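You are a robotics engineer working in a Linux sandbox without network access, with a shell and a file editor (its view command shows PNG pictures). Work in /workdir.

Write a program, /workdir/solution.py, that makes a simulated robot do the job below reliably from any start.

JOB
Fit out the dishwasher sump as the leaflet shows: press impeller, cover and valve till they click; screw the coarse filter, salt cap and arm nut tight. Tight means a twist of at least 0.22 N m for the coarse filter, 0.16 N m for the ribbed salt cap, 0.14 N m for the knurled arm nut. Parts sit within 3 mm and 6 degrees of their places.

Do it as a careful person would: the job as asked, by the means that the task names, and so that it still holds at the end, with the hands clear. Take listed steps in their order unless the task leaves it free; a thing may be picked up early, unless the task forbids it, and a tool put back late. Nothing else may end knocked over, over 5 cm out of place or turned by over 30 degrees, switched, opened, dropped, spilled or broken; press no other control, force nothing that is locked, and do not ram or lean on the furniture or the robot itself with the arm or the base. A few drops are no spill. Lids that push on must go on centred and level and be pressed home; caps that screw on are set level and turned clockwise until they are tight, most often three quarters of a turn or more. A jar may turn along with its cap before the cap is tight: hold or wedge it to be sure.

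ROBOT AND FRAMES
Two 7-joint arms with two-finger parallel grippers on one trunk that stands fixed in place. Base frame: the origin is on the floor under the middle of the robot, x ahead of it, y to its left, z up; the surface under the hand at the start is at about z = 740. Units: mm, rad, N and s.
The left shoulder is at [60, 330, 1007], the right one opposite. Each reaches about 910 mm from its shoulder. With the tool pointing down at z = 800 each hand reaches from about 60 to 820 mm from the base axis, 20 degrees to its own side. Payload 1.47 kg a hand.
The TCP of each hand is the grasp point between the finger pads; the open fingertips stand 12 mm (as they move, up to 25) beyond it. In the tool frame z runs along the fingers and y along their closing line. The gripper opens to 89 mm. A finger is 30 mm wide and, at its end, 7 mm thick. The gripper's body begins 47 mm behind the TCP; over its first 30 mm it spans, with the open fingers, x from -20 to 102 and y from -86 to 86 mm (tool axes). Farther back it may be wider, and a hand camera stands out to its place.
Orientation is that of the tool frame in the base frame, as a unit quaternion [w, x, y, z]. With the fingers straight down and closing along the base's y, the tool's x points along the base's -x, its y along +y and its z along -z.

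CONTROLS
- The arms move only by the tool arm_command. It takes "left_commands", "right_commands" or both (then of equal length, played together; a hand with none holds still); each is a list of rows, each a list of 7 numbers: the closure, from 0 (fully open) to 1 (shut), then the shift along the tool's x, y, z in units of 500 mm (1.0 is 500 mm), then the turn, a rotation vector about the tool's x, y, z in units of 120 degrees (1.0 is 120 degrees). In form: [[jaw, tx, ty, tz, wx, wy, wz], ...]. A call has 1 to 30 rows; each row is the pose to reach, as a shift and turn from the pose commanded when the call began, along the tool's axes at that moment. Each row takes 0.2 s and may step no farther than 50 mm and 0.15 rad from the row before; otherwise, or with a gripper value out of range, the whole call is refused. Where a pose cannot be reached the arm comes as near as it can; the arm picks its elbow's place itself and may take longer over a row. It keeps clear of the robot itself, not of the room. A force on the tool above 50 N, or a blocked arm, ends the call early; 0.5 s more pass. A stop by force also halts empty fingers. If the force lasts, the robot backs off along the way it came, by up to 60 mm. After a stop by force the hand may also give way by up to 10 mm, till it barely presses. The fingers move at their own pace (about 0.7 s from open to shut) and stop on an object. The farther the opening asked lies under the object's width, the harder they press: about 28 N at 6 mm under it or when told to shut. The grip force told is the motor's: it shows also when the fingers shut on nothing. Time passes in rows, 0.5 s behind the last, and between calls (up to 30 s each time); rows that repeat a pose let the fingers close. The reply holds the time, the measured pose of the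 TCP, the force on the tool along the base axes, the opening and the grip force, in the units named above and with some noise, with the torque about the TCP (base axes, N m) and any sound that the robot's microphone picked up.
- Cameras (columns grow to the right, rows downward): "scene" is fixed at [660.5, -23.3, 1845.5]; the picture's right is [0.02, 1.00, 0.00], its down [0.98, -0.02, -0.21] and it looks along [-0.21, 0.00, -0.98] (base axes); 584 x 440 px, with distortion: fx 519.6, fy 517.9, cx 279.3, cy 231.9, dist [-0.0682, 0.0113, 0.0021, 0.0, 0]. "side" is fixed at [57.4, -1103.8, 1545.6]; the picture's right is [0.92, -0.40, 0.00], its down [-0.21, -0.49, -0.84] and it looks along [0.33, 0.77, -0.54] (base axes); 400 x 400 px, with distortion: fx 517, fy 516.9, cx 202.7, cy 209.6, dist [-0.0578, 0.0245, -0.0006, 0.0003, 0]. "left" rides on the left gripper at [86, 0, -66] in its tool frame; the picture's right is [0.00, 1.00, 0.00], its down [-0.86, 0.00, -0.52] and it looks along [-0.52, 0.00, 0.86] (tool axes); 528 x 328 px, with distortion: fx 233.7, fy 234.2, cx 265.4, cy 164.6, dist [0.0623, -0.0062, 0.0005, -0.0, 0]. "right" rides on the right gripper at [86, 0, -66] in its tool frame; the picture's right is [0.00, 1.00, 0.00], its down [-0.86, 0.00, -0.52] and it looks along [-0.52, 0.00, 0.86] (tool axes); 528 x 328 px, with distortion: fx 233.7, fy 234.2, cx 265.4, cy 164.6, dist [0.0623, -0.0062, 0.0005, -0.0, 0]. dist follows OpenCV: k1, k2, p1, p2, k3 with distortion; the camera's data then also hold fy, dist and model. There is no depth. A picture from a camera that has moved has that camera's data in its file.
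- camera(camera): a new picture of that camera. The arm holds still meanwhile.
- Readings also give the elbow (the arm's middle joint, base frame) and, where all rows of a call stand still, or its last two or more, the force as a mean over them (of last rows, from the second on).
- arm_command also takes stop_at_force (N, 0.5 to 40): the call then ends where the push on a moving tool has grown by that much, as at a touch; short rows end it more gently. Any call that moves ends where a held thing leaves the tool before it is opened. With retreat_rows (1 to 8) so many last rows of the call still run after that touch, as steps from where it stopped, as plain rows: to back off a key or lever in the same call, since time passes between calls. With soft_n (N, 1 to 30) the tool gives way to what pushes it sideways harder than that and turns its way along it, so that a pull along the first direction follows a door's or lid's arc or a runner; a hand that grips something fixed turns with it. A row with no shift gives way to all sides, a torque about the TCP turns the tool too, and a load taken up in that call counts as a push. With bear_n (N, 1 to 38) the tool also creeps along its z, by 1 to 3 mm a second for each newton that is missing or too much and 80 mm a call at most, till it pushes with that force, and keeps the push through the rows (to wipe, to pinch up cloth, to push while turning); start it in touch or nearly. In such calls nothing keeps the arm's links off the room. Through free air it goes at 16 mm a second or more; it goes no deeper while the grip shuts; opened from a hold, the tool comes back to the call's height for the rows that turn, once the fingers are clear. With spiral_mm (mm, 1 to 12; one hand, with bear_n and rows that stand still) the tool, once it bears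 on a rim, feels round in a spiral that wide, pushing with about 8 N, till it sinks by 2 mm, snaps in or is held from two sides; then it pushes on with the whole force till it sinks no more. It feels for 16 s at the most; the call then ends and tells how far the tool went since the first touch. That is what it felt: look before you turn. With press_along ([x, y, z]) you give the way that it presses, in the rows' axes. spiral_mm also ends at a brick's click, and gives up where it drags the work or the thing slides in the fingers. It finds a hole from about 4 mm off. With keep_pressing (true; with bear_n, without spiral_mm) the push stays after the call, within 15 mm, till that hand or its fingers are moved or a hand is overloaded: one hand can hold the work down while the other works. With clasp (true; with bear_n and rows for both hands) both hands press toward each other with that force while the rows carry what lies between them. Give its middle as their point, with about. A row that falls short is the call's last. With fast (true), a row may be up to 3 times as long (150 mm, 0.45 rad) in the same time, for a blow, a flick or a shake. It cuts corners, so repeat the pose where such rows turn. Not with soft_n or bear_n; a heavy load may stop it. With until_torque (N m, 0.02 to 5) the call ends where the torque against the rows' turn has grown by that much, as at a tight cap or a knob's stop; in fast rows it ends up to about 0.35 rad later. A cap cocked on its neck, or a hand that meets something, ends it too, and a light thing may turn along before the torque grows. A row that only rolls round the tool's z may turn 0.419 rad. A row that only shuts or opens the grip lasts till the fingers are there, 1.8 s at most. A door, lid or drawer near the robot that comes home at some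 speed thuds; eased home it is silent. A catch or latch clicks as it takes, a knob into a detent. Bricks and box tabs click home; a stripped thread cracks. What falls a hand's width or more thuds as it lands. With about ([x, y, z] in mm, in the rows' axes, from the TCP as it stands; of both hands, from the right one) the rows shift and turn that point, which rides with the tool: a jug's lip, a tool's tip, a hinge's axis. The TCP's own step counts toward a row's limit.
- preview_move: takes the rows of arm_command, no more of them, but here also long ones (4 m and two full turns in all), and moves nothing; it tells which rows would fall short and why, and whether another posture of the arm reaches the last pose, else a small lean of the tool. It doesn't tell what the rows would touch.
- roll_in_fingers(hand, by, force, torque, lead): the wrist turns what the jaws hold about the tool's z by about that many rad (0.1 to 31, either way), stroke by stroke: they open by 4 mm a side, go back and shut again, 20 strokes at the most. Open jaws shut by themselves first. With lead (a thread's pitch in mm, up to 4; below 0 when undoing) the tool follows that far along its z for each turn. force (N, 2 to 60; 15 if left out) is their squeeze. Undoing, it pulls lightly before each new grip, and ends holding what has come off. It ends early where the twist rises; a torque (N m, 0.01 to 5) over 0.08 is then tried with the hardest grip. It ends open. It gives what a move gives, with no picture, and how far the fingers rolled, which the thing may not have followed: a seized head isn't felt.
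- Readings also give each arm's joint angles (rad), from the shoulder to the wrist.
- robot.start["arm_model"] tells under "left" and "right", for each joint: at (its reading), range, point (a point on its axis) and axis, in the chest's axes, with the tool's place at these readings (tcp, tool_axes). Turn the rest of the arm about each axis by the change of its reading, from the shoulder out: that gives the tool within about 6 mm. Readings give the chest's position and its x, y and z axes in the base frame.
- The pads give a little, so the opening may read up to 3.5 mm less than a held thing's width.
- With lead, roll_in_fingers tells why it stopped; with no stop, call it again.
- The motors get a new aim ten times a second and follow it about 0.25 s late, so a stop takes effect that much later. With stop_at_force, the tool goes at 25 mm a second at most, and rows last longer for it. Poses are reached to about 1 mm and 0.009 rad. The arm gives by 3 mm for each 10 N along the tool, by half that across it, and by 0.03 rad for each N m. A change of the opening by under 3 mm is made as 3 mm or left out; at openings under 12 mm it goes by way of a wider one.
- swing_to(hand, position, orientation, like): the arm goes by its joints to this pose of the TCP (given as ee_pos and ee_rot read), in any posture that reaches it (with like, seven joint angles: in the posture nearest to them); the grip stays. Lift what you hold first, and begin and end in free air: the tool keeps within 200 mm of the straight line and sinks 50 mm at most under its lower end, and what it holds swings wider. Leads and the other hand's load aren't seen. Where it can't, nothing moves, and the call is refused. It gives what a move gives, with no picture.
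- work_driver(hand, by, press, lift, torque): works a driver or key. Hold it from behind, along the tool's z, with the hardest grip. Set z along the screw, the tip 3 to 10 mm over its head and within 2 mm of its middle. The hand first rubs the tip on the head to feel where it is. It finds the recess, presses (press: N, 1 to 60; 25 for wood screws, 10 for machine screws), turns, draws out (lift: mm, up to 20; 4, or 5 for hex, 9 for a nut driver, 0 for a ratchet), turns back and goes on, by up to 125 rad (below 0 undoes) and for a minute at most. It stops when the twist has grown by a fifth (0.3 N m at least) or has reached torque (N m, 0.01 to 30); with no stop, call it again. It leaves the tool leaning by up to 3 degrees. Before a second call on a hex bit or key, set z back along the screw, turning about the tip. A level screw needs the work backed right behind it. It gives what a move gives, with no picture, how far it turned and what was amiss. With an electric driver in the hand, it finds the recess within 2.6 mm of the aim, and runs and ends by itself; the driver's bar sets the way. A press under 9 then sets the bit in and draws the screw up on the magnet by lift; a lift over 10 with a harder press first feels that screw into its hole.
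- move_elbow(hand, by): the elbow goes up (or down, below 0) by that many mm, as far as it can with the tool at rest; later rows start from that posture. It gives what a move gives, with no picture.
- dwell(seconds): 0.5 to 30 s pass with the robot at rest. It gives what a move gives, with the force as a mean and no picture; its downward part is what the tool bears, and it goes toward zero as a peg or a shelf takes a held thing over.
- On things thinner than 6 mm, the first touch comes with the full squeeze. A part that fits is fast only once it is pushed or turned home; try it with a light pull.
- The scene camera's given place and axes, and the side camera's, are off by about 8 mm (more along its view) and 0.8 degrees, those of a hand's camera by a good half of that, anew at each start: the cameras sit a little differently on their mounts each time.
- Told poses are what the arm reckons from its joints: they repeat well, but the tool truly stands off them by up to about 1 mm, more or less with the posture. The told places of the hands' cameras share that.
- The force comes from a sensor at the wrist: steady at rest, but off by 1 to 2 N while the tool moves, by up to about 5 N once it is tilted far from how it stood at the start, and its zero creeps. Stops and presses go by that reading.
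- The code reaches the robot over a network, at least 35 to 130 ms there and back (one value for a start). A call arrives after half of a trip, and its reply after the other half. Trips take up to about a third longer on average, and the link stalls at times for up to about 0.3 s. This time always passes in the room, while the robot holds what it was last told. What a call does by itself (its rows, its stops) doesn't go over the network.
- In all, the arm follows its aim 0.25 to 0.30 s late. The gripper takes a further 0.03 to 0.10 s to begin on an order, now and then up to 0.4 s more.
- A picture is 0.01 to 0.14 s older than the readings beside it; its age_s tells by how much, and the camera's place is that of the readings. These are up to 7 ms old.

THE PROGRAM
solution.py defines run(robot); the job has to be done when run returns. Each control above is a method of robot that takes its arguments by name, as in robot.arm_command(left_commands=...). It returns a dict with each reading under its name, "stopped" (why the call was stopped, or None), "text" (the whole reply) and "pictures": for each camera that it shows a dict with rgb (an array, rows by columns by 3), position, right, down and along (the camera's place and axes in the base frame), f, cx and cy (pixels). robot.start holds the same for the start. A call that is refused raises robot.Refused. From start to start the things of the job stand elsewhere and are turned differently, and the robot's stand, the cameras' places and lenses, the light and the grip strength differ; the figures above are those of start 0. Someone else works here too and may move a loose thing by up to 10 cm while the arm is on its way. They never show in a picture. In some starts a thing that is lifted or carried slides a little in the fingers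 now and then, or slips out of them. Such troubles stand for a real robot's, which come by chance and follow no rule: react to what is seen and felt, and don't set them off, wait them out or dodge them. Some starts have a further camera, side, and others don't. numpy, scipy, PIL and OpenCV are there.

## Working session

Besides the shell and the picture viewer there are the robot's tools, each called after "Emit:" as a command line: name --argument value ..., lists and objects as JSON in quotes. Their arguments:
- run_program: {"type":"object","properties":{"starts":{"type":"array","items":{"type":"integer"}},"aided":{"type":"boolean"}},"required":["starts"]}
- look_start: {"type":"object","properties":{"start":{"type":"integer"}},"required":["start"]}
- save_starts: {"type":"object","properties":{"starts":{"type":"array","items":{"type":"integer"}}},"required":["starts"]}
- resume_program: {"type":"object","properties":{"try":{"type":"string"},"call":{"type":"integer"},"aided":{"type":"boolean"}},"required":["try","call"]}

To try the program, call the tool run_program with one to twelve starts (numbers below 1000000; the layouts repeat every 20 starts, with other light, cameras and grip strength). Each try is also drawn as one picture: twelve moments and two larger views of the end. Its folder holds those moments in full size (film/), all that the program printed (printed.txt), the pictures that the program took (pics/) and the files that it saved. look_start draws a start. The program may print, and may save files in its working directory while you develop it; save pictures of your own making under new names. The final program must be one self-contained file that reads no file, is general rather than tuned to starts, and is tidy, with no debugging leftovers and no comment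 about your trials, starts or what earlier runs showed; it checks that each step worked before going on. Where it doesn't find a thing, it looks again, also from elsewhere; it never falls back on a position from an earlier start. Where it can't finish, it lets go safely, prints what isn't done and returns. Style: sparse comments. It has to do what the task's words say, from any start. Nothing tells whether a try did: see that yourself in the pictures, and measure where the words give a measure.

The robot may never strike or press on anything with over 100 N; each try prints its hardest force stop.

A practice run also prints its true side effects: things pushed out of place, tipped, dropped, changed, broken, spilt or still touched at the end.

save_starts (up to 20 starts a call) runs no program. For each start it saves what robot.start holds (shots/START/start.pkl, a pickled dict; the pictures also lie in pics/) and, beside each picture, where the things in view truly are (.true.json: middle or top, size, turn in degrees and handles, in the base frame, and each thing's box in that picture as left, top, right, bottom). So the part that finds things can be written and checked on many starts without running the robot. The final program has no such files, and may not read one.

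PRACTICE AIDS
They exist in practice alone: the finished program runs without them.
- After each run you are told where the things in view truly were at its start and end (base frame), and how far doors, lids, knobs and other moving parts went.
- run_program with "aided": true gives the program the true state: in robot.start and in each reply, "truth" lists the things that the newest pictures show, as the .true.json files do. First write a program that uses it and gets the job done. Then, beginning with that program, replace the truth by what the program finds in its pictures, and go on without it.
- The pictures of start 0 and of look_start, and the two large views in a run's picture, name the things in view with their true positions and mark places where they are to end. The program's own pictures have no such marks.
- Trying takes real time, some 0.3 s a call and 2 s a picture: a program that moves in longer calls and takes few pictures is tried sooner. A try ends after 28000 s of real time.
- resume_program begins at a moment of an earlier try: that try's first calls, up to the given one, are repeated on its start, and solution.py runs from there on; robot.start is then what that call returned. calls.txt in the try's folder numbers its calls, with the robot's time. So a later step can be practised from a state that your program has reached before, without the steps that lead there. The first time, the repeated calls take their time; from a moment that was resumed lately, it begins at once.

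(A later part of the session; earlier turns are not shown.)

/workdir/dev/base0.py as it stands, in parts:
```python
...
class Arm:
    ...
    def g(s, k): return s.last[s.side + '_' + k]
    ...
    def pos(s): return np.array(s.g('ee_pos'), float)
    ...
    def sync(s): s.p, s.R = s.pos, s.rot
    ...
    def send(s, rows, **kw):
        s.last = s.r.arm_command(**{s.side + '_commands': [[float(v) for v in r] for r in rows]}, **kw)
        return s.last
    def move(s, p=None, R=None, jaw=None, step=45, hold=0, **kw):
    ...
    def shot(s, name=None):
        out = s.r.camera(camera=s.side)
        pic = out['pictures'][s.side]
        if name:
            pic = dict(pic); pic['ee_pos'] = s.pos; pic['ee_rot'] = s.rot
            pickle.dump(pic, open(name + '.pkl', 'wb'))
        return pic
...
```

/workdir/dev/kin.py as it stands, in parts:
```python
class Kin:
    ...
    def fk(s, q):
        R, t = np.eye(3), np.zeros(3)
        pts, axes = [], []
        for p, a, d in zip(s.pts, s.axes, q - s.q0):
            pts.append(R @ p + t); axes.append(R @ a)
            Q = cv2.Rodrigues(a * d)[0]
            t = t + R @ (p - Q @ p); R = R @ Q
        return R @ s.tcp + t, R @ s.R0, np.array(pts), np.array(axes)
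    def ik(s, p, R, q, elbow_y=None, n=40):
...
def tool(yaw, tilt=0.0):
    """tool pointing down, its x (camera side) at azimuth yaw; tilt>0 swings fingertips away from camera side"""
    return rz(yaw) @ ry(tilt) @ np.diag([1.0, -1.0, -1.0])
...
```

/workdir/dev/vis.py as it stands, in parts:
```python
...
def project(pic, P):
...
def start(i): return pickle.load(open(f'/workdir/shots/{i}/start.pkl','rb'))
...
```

View /tmp/a4.png

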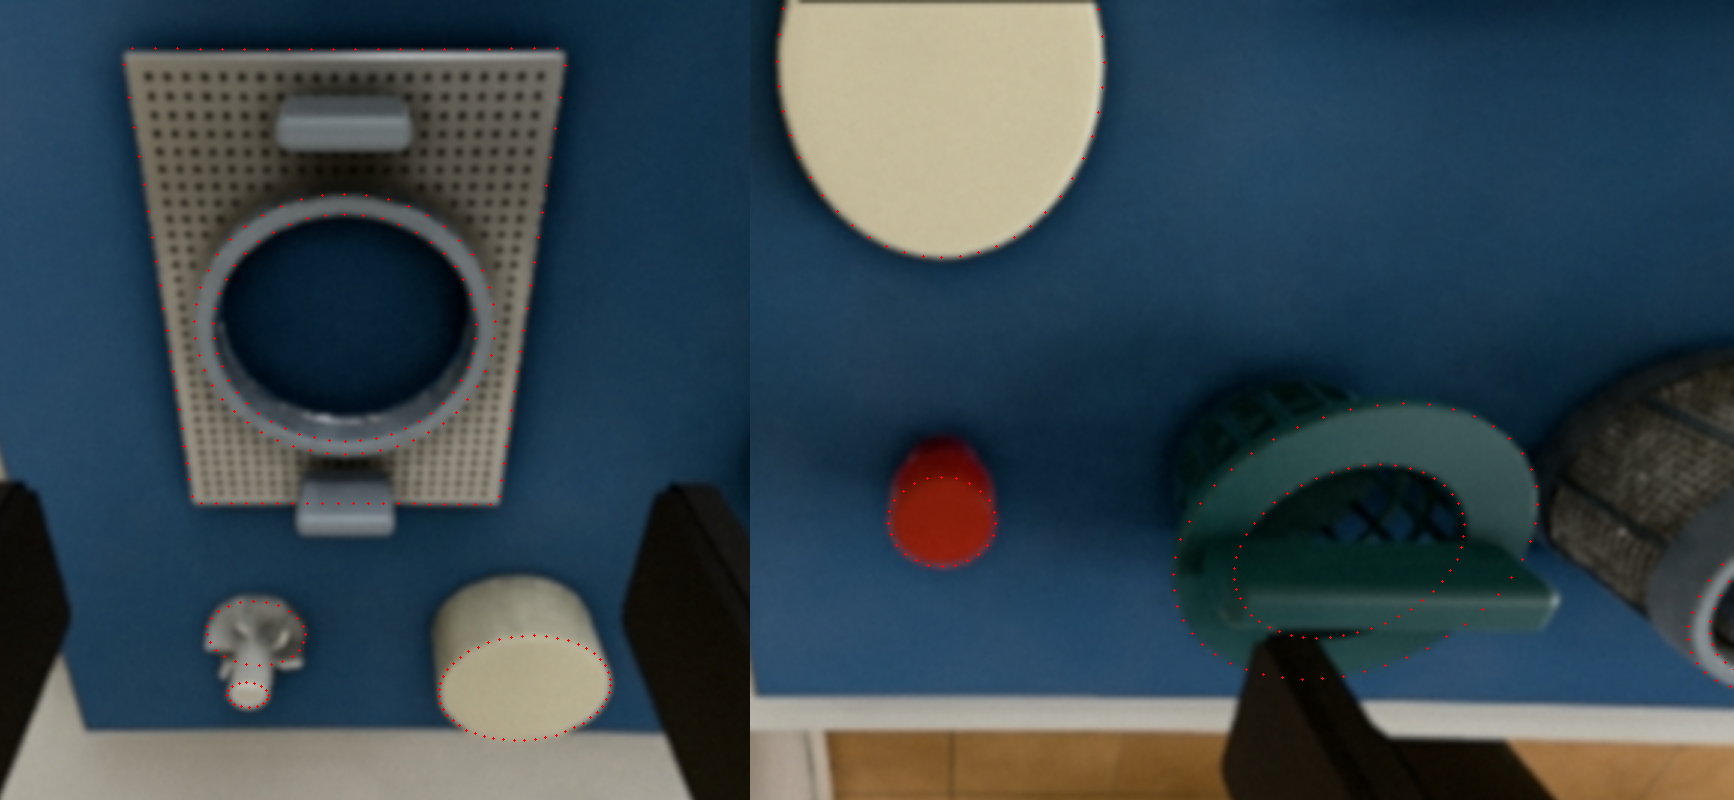

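View /tmp/a5.png

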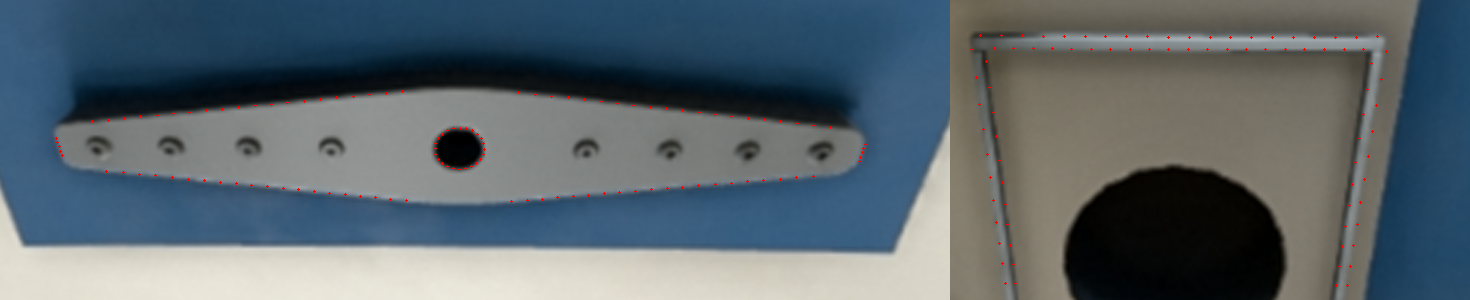

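```bash
cd /workdir/dev
cat > util1.py <<'EOF'
def tip(w): return 12 + np.sqrt(55**2 - (w/2 - 9.03)**2) - 42.04
SKIP = ('ee_', 'wrist_force', 'torque:', 'grip_width', 'finger_force', 'joint angles', 'elbow:', 'chest', 'joints allow', 'hardest', 'stops so far', 'time:')
def info(a, tag=''):
    extra = [l for l in a.last['text'].split('\n') if not any(k in l[:30] for k in SKIP)]
    print('%.1f'%a.last['time'], tag, a.pos.round(1), 'F', a.g('wrist_force'), 'T', a.g('torque'), 'w', a.g('grip_width'), a.g('finger_force'), extra)
def goto(a, p, R=None, jaw=None, fine=False):
    a.move(p, R, jaw)
    if np.linalg.norm(a.pos - a.p) > 3:
        info(a, 'SHORT %s' % a.p); a.sync()
def turn(a, y0, y1, p):
    n = int(abs(y1 - y0) / 1.5) + 1
    for k in range(1, n + 1): goto(a, p, tool(y0 + (y1 - y0) * k / n))
def grip(a, jaw, n=2):
    a.jaw = jaw; a.send([[jaw, 0, 0, 0, 0, 0, 0]] * n)
def touch(a, dz, f=4, step=1.5):
    return a.move(a.p + [0, 0, -dz], step=step, stop_at_force=f)
def bear(a, f, n=8, **kw):
    a.send([[a.jaw, 0, 0, 0, 0, 0, 0]] * n, bear_n=f, **kw); a.sync()
def tr(a, name, shot=None):
    a.shot(shot); out = a.r.camera(camera='scene') if shot is None else None
def see(a, name, shot):
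    out = a.r.camera(camera=a.side)
    pic = dict(out['pictures'][a.side]); pickle.dump(pic, open(shot + '.pkl', 'wb'))
    for t in out['truth']:
        if t['name'] == name: print('   TRUE', name, t['centre'], t['yaw'], t['tilt'], t['foot_top_z'], t['size'])
EOF
cat > e3.py <<'EOF'
def run(robot):
    R, L = Arm(robot, 'right'), Arm(robot, 'left')
    T = {t['name']: np.array(t['centre']) for t in robot.start['truth']}
    B = T['sump kit board'] * [1, 1, 0]
    goto(R, [400, -330, 1000])
    turn(L, np.pi, 0, [480, 300, 1000])
    for j in np.arange(0.1, 1.01, 0.1):
        grip(L, j); info(L, 'jaw %.1f' % j); L.shot('jaw%d' % round(j * 10))
    goto(L, B + [0, 280, 900])
    for j in (1, .7, .4):
        goto(L, B + [-10, 280, 795], jaw=j)
        touch(L, 20, 3, 1); info(L, 'touch'); print('   est', L.pos[2] - tip(L.g('grip_width')))
    goto(L, L.p + [0, 0, 100])
    v = T['check valve']
    goto(L, [v[0], v[1], 880], jaw=0.5)
    goto(L, [v[0], v[1], 791 - 10 + tip(23)]); info(L, 'at valve')
    grip(L, 1); info(L, 'grip'); see(L, 'check valve', 'v0')
    goto(L, [v[0], v[1], 920]); info(L, 'up'); see(L, 'check valve', 'v1')
    goto(L, B + [53, 30, 920]); 
    z0 = 812 + 29 - 10 + tip(23)
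    goto(L, B + [53, 30, z0 + 4]); info(L, 'over z0=%.1f' % z0); see(L, 'check valve', 'v2')
    bear(L, 6); info(L, 'bear6'); see(L, 'check valve', 'v3')
    for f in (12, 20, 30, 38):
        bear(L, f); info(L, 'bear%d' % f)
        if 'click' in L.last['text']: break
    see(L, 'check valve', 'v4')
    goto(L, L.p + [0, 0, 2]); grip(L, 0.5); goto(L, L.p + [0, 0, 70]); see(L, 'check valve', 'v5')
    v = T['pump impeller']
    goto(L, [v[0], v[1], 910], jaw=0.6)
    goto(L, [v[0], v[1], 786 - 9 + tip(12)]); info(L, 'at imp')
    grip(L, 1); info(L, 'grip'); see(L, 'pump impeller', 'i0')
    goto(L, [v[0], v[1], 920]); info(L, 'up'); see(L, 'pump impeller', 'i1')
    goto(L, B + [51, 90, 920]); 
    z0 = 820 + 24 - 9 + tip(12)
    goto(L, B + [51, 90, z0 + 4]); info(L, 'over z0=%.1f' % z0); see(L, 'pump impeller', 'i2')
    bear(L, 6); info(L, 'bear6'); see(L, 'pump impeller', 'i3')
    for f in (12, 20, 30, 38):
        bear(L, f); info(L, 'bear%d' % f)
        if 'click' in L.last['text']: break
    see(L, 'pump impeller', 'i4')
    goto(L, L.p + [0, 0, 2]); grip(L, 0.7); goto(L, L.p + [0, 0, 70]); see(L, 'pump impeller', 'i5')
    print(L.last['text'])
EOF
cat base0.py kin.py util1.py e3.py > ../solution.py
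```

```text
(no output)
```

Emit:
run_program --starts '[14]' --aided true

```text
start 14: the program ran to its end; ended at 82 s after 72 calls; force stops 0; side effects: none; picture: runs/005_start14/film.png
truly, at the start (base frame, mm): micro filter middle [463.0, 235.0, 785.0], turned -90.0 degrees; flat filter middle [598.0, 280.0, 781.0], turned -90.0 degrees; seal ring middle [453.0, -165.0, 764.0], turned -90.0 degrees; bearing ring middle [538.0, -165.0, 765.0], turned -90.0 degrees; short spray arm middle [538.0, -340.0, 769.0], turned 0.0 degrees; thrust washer middle [538.0, -245.0, 764.0], turned -90.0 degrees; pump impeller middle [628.0, 405.0, 774.0], turned -90.0 degrees; pump cover middle [543.0, 405.0, 773.0], turned -90.0 degrees; check valve middle [463.0, 405.0, 776.0], turned -90.0 degrees; coarse filter middle [463.0, 325.0, 790.0], turned -90.0 degrees; ribbed salt cap middle [453.0, -255.0, 771.0], turned -90.0 degrees; knurled arm nut middle [613.0, -205.0, 771.0], turned -90.0 degrees; sump housing middle [538.0, 24.0, 823.0], turned -90.0 degrees; sump kit board middle [538.0, 35.0, 755.0], turned -90.0 degrees
truly, at the end (base frame, mm): micro filter middle [463.0, 235.0, 785.0], turned -90.0 degrees; flat filter middle [598.0, 280.0, 781.0], turned -90.0 degrees; seal ring middle [453.0, -165.0, 764.0], turned -90.0 degrees; bearing ring middle [538.0, -165.0, 765.0], turned -90.0 degrees; short spray arm middle [538.0, -340.0, 769.0], turned 0.0 degrees; thrust washer middle [538.0, -245.0, 764.0], turned -90.0 degrees; pump impeller middle [589.0, 125.0, 818.0], turned -95.0 degrees; pump cover middle [543.0, 405.0, 773.0], turned -90.0 degrees; check valve middle [591.0, 65.0, 812.0], turned -91.0 degrees; coarse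 filter middle [463.0, 325.0, 790.0], turned -90.0 degrees; ribbed salt cap middle [453.0, -255.0, 771.0], turned -90.0 degrees; knurled arm nut middle [613.0, -205.0, 771.0], turned -90.0 degrees; sump housing middle [538.0, 24.0, 823.0], turned -90.0 degrees; sump kit board middle [538.0, 35.0, 755.0], turned -90.0 degrees; sump leaflet middle [876.0, 87.0, 873.0], turned -97.0 degrees
 27.7 ['left_mean force: [0.26, 0.21, -0.11]', 'right_mean force: [0.09, -0.08, -0.08]']
   TRUE pump impeller [628.0, 403.0, 774.0] -90.0 0 [762.0, 786.0] [32.0, 30.0, 24.0]
64.3 up [628.1 403.5 920.6] F [0.4, 0.2, 0.0] T [-0.05, 0.06, 0.01] w 12.0 28.0 []
   TRUE pump impeller [628.0, 403.0, 893.0] -90.0 0 [881.0, 905.0] [32.0, 30.0, 24.0]
67.4 over z0=859.9 [589.6 123.4 865.2] F [0.2, -0.2, 0.6] T [0.01, 0.05, 0.01] w 12.0 27.8 []
   TRUE pump impeller [589.0, 123.0, 838.0] -90.0 0 [826.0, 850.0] [32.0, 30.0, 24.0]
69.6 bear6 [589.8 123.3 856.1] F [-0.5, 0.1, 6.4] T [0.1, 0.14, 0.01] w 12.0 27.8 ['left_mean force: [-0.21, 0.09, 3.74]', 'right_mean force: [0.01, 0.1, 0.04]']
   TRUE pump impeller [590.0, 123.0, 829.0] -90.0 0 [817.0, 841.0] [32.0, 30.0, 24.0]
71.8 bear12 [590.  123.1 856. ] F [-3.5, 1.5, 13.1] T [0.17, 0.23, 0.03] w 12.0 27.7 ['left_mean force: [-2.71, 1.17, 11.35]', 'right_mean force: [-0.01, 0.07, 0.02]']
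74.0 bear20 [592.5 123.  855. ] F [-2.8, 3.4, 19.4] T [0.15, 0.24, -0.02] w 12.0 28.6 ['left_mean force: [-3.37, 3.04, 18.45]', 'right_mean force: [0.0, 0.07, -0.02]']
76.1 bear30 [593.6 123.  854.4] F [-5.9, 5.3, 29.9] T [0.24, 0.41, -0.05] w 12.0 27.9 ['left_mean force: [-5.61, 5.18, 28.7]', 'right_mean force: [-0.01, 0.06, -0.02]']
78.3 bear38 [593.7 123.  854.3] F [-8.4, 6.4, 37.9] T [0.31, 0.53, -0.08] w 12.0 27.7 ['left_mean force: [-8.26, 6.33, 37.0]', 'right_mean force: [0.0, 0.07, -0.03]']
   TRUE pump impeller [592.0, 123.0, 829.0] -93.0 12 [814.0, 844.0] [32.0, 30.0, 24.0]
82.0 SHORT [593.7 123.  926.3] [589.6 124.5 901.7] F [0.7, 0.4, -0.2] T [-0.05, 0.12, 0.01] w 26.8 0.2 []
   TRUE pump impeller [589.0, 125.0, 818.0] -95.0 0 [806.0, 830.0] [32.0, 30.0, 24.0]
time: 82.0
left_ee_pos: [589.6, 124.5, 901.7]
left_ee_rot: [-0.001, 1.0, -0.001, 0.002]
left_wrist_force: [0.7, 0.4, -0.2]
left_torque: [-0.05, 0.12, 0.01]
left_grip_width: 26.8
left_finger_force: 0.2
left_joint angles: [-0.147, 0.452, 0.611, 1.723, -0.295, 1.056, 0.562]
left_elbow: [229.0, 325.0, 1252.0]
right_ee_pos: [400.2, -329.7, 999.7]
right_ee_rot: [0.0, 0.0, 1.0, 0.0]
right_wrist_force: [0.0, 0.0, 0.1]
right_torque: [-0.01, 0.0, -0.01]
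right_grip_width: 88.8
right_finger_force: 0.0
right_joint angles: [0.239, -0.473, -0.202, 2.386, -0.098, 1.222, -3.051]
right_elbow: [-23.2, -360.9, 1291.0]
left joints allow a turn about the tool's z of: [4.014, -2.618]
chest position: [0.1, -0.1, 1007.0]
chest axes: [[1.0, 0.0, 0.0], [0.0, 1.0, -0.0001], [0.0, 0.0001, 1.0]]
```

```bash
cd /workdir/runs; d=$(ls -d * | tail -1); head -n -22 $d/printed.txt | cut -c1-330
```

```text
10.4 jaw 0.1 [ 480.3  300.  1000.2] F [0.3, 0.4, -0.2] T [-0.06, 0.07, 0.01] w 80.0 0.1 ['left_mean force: [0.38, 0.44, -0.21]', 'right_mean force: [-0.02, 0.09, 0.18]']
11.6 jaw 0.2 [ 480.3  300.  1000.2] F [0.3, 0.4, -0.1] T [-0.06, 0.06, 0.01] w 70.8 0.0 ['left_mean force: [0.35, 0.45, -0.2]', 'right_mean force: [-0.03, 0.1, 0.19]']
13.0 jaw 0.3 [ 480.3  300.  1000.2] F [0.3, 0.5, -0.2] T [-0.07, 0.06, 0.01] w 62.0 0.0 ['left_mean force: [0.36, 0.44, -0.22]', 'right_mean force: [-0.04, 0.08, 0.18]']
14.2 jaw 0.4 [ 480.3  300.  1000.2] F [0.3, 0.4, -0.2] T [-0.05, 0.06, 0.0] w 52.8 0.1 ['left_mean force: [0.35, 0.46, -0.24]', 'right_mean force: [-0.06, 0.07, 0.2]']
15.4 jaw 0.5 [ 480.3  300.  1000.2] F [0.3, 0.5, -0.2] T [-0.08, 0.07, 0.01] w 44.0 0.0 ['left_mean force: [0.35, 0.46, -0.23]', 'right_mean force: [-0.04, 0.08, 0.19]']
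16.6 jaw 0.6 [ 480.3  300.  1000.2] F [0.4, 0.5, -0.2] T [-0.06, 0.06, 0.01] w 36.0 0.2 ['left_mean force: [0.34, 0.48, -0.23]', 'right_mean force: [-0.03, 0.07, 0.19]']
18.0 jaw 0.7 [ 480.3  300.  1000.2] F [0.3, 0.5, -0.3] T [-0.07, 0.06, 0.01] w 26.8 0.0 ['left_mean force: [0.34, 0.49, -0.24]', 'right_mean force: [-0.05, 0.05, 0.23]']
19.2 jaw 0.8 [ 480.3  300.  1000.2] F [0.4, 0.5, -0.3] T [-0.07, 0.07, 0.01] w 18.0 0.0 ['left_mean force: [0.34, 0.5, -0.25]', 'right_mean force: [-0.05, 0.07, 0.2]']
20.4 jaw 0.9 [ 480.3  300.  1000.2] F [0.4, 0.5, -0.2] T [-0.08, 0.07, 0.01] w 8.0 0.1 ['left_mean force: [0.33, 0.5, -0.23]', 'right_mean force: [-0.04, 0.05, 0.21]']
21.6 jaw 1.0 [ 480.3  300.  1000.2] F [0.3, 0.5, -0.2] T [-0.06, 0.06, 0.01] w 0.0 22.1 ['left_mean force: [0.33, 0.51, -0.24]', 'right_mean force: [-0.07, 0.1, 0.22]']
STOP stopped in row 10 (left hand): the force on the tool changed by as much as was asked; the commanded pose now lies on the row's line, as far along as the tool got
26.8 touch [528.5 314.7 786.3] F [0.9, 0.3, 0.7] T [-0.02, 0.13, 0.01] w 0.0 22.0 ["stopped in row 10 (left hand): the force on the tool changed by as much as was asked; the commanded pose now lies on the row's line, as far along as the tool got"]
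   est 762.0863448235973
STOP stopped in row 10 (left hand): the force on the tool changed by as much as was asked; the commanded pose now lies on the row's line, as far along as the tool got
30.1 touch [528.4 315.  787.1] F [0.4, 0.1, 0.1] T [-0.01, 0.07, 0.01] w 26.8 0.0 ["stopped in row 10 (left hand): the force on the tool changed by as much as was asked; the commanded pose now lies on the row's line, as far along as the tool got"]
   est 762.3138830483135
STOP stopped in row 13 (left hand): the force on the tool changed by as much as was asked; the commanded pose now lies on the row's line, as far along as the tool got
34.0 touch [527.6 314.6 784.4] F [0.3, -0.5, 0.6] T [0.06, 0.06, 0.01] w 52.8 0.1 ["stopped in row 13 (left hand): the force on the tool changed by as much as was asked; the commanded pose now lies on the row's line, as far along as the tool got"]
   est 762.2549149660557
37.4 at valve [463.  404.9 806.3] F [0.2, 0.3, 0.3] T [-0.06, 0.03, 0.02] w 44.8 0.0 []
38.8 grip [462.5 405.  805.9] F [0.4, 0.3, 0.0] T [-0.04, 0.06, 0.0] w 22.8 28.2 ['left_mean force: [0.25, 0.29, 0.05]', 'right_mean force: [-0.09, 0.07, 0.09]']
   TRUE check valve [463.0, 405.0, 777.0] -90.0 0 [762.0, 791.0] [23.0, 23.0, 29.0]
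40.0 up [463.  404.8 920.1] F [0.0, 0.7, -0.3] T [-0.09, -0.01, 0.0] w 22.8 27.8 []
   TRUE check valve [463.0, 405.0, 891.0] -90.0 0 [876.0, 905.0] [23.0, 23.0, 29.0]
43.5 over z0=855.9 [591.1  64.7 860. ] F [-0.3, -0.4, 0.2] T [0.05, -0.04, 0.02] w 22.8 27.7 []
   TRUE check valve [591.0, 65.0, 830.0] -90.0 0 [816.0, 845.0] [23.0, 23.0, 29.0]
45.7 bear6 [590.9  64.8 841.1] F [-1.2, 1.4, 5.5] T [-0.02, 0.07, 0.02] w 22.8 27.6 ['left_mean force: [-0.05, 0.57, 1.39]', 'right_mean force: [-0.13, 0.17, 0.33]']
   TRUE check valve [591.0, 65.0, 812.0] -90.0 0 [797.0, 826.0] [23.0, 23.0, 29.0]
47.9 bear12 [591.2  64.8 841. ] F [-3.2, 2.8, 11.6] T [0.02, 0.14, 0.01] w 22.8 27.7 ['left_mean force: [-3.14, 2.8, 11.09]', 'right_mean force: [-0.1, 0.2, 0.29]']
50.1 bear20 [591.2  64.7 840.9] F [-7.2, 5.3, 20.1] T [0.09, 0.26, 0.03] w 22.8 27.9 ['left_mean force: [-6.9, 5.09, 19.21]', 'right_mean force: [-0.1, 0.22, 0.3]']
52.4 bear30 [591.   65.3 839.9] F [-13.3, 9.7, 29.5] T [0.19, 0.4, 0.04] w 22.8 27.9 ['left_mean force: [-12.79, 9.33, 28.71]', 'right_mean force: [-0.09, 0.2, 0.3]', 'heard: snap']
54.6 bear38 [592.5  65.2 837.1] F [-14.0, 13.1, 37.5] T [-0.33, 0.91, 0.02] w 22.8 27.7 ['left_mean force: [-14.66, 11.56, 35.96]', 'right_mean force: [-0.09, 0.16, 0.27]']
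   TRUE check valve [591.0, 65.0, 811.0] -90.0 0 [796.0, 825.0] [23.0, 23.0, 29.0]
58.4 SHORT [592.5  65.2 909.1] [590.4  66.4 885.8] F [-0.2, 0.3, 0.4] T [-0.02, -0.04, 0.02] w 44.4 0.0 []
   TRUE check valve [591.0, 65.0, 812.0] -91.0 0 [797.0, 826.0] [23.0, 23.0, 29.0]
61.8 at imp [628.4 403.6 801.8] F [0.2, 0.1, 0.2] T [-0.02, 0.03, 0.01] w 35.6 0.0 []
62.9 grip [628.1 403.4 801.4] F [0.3, 0.2, -0.2] T [-0.04, 0.05, 0.0] w 12.0 27.7 ['left_mean force: [0.26, 0.21, -0.11]', 'right_mean force: [0.09, -0.08, -0.08]']
   TRUE pump impeller [628.0, 403.0, 774.0] -90.0 0 [762.0, 786.0] [32.0, 30.0, 24.0]
64.3 up [628.1 403.5 920.6] F [0.4, 0.2, 0.0] T [-0.05, 0.06, 0.01] w 12.0 28.0 []
   TRUE pump impeller [628.0, 403.0, 893.0] -90.0 0 [881.0, 905.0] [32.0, 30.0, 24.0]
67.4 over z0=859.9 [589.6 123.4 865.2] F [0.2, -0.2, 0.6] T [0.01, 0.05, 0.01] w 12.0 27.8 []
   TRUE pump impeller [589.0, 123.0, 838.0] -90.0 0 [826.0, 850.0] [32.0, 30.0, 24.0]
69.6 bear6 [589.8 123.3 856.1] F [-0.5, 0.1, 6.4] T [0.1, 0.14, 0.01] w 12.0 27.8 ['left_mean force: [-0.21, 0.09, 3.74]', 'right_mean force: [0.01, 0.1, 0.04]']
   TRUE pump impeller [590.0, 123.0, 829.0] -90.0 0 [817.0, 841.0] [32.0, 30.0, 24.0]
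71.8 bear12 [590.  123.1 856. ] F [-3.5, 1.5, 13.1] T [0.17, 0.23, 0.03] w 12.0 27.7 ['left_mean force: [-2.71, 1.17, 11.35]', 'right_mean force: [-0.01, 0.07, 0.02]']
74.0 bear20 [592.5 123.  855. ] F [-2.8, 3.4, 19.4] T [0.15, 0.24, -0.02] w 12.0 28.6 ['left_mean force: [-3.37, 3.04, 18.45]', 'right_mean force: [0.0, 0.07, -0.02]']
76.1 bear30 [593.6 123.  854.4] F [-5.9, 5.3, 29.9] T [0.24, 0.41, -0.05] w 12.0 27.9 ['left_mean force: [-5.61, 5.18, 28.7]', 'right_mean force: [-0.01, 0.06, -0.02]']
78.3 bear38 [593.7 123.  854.3] F [-8.4, 6.4, 37.9] T [0.31, 0.53, -0.08] w 12.0 27.7 ['left_mean force: [-8.26, 6.33, 37.0]', 'right_mean force: [0.0, 0.07, -0.03]']
   TRUE pump impeller [592.0, 123.0, 829.0] -93.0 12 [814.0, 844.0] [32.0, 30.0, 24.0]
```

```bash
cd /workdir/dev
cat > t1.py <<'EOF'
exec(open('base0.py').read()); exec(open('kin.py').read())
from vis import *
s=start(14); K=Kin(s,'left')
q=np.array(s['left_joint angles'])
def sim(q,p1,y0,y1):
    p0=K.fk(q)[0]
    for t in np.linspace(0,1,40)[1:]: q,e=K.ik(p0+(np.array(p1)-p0)*t,tool(y0+(y1-y0)*t),q)
    return q
q=sim(q,[480,300,1000],np.pi,2.1);q=sim(q,[480,300,1000],2.1,0);print(q.round(2),'[-0.527, -0.213, 0.552, 2.136, 0.122, 1.192, -0.03]')
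q=np.array([-0.527, -0.213, 0.552, 2.136, 0.122, 1.192, -0.03])
q=sim(q,[610.2,405,821],0,0);print(q.round(2),'[-0.51, 0.501, 0.419, 1.854, -0.26, 0.845, 0.038]')
q=np.array([-0.475, 0.431, 0.627, 1.922, -0.318, 0.89, 0.311])
q=sim(q,[500,300,950],0,-.78);q=sim(q,[500,300,950],-.78,-1.57);q=sim(q,[628,422.8,821],-1.57,-1.57);print(q.round(2),'[-0.613, 0.59, 0.527, 1.756, -0.36, 0.895, -1.506]')
K0=Kin(start(0),'left');_,_,pts,ax=K0.fk(np.array([0.763,-0.524,-0.489,2.225,-0.251,1.403,-2.777]));print(pts[3],ax[3],pts[4])
ims=[]
for i,side in((0,'right'),(17,'right'),(14,'left'),(12,'right')):
    s=start(i);K=Kin(s,side);_,_,pts,ax=K.fk(K.q0);pic=s['pictures']['scene'];im=pic['rgb'][...,::-1].copy()
    sg=1 if side=='left' else -1
    for c,r in((pts[3]+sg*80*ax[3],50),(pts[3],50),(pts[3]*.6+pts[4]*.4+sg*85*ax[3],35),(pts[4],50)):
        u=project(pic,c[None])[0];cv2.circle(im,tuple(int(v) for v in u),int(r*pic['f']/((c-pic['position'])@pic['along'])),(0,0,255),1)
    ims.append(im)
cv2.imwrite('/tmp/a6.png',np.vstack([np.hstack(ims[:2]),np.hstack(ims[2:])]))
EOF
python3 t1.py
```

```text
[-0.53 -0.22  0.56  2.14  0.12  1.19 -0.03] [-0.527, -0.213, 0.552, 2.136, 0.122, 1.192, -0.03]
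[-0.52  0.5   0.44  1.86 -0.28  0.84  0.05] [-0.51, 0.501, 0.419, 1.854, -0.26, 0.845, 0.038]
[-0.62  0.59  0.53  1.76 -0.37  0.9  -1.49] [-0.613, 0.59, 0.527, 1.756, -0.36, 0.895, -1.506]
[-8.11701816e-02  4.21331897e+02  1.28402363e+03] [ 0.31585476  0.9192469  -0.23499129] [ 332.83481483  310.38316936 1297.59699936]
```

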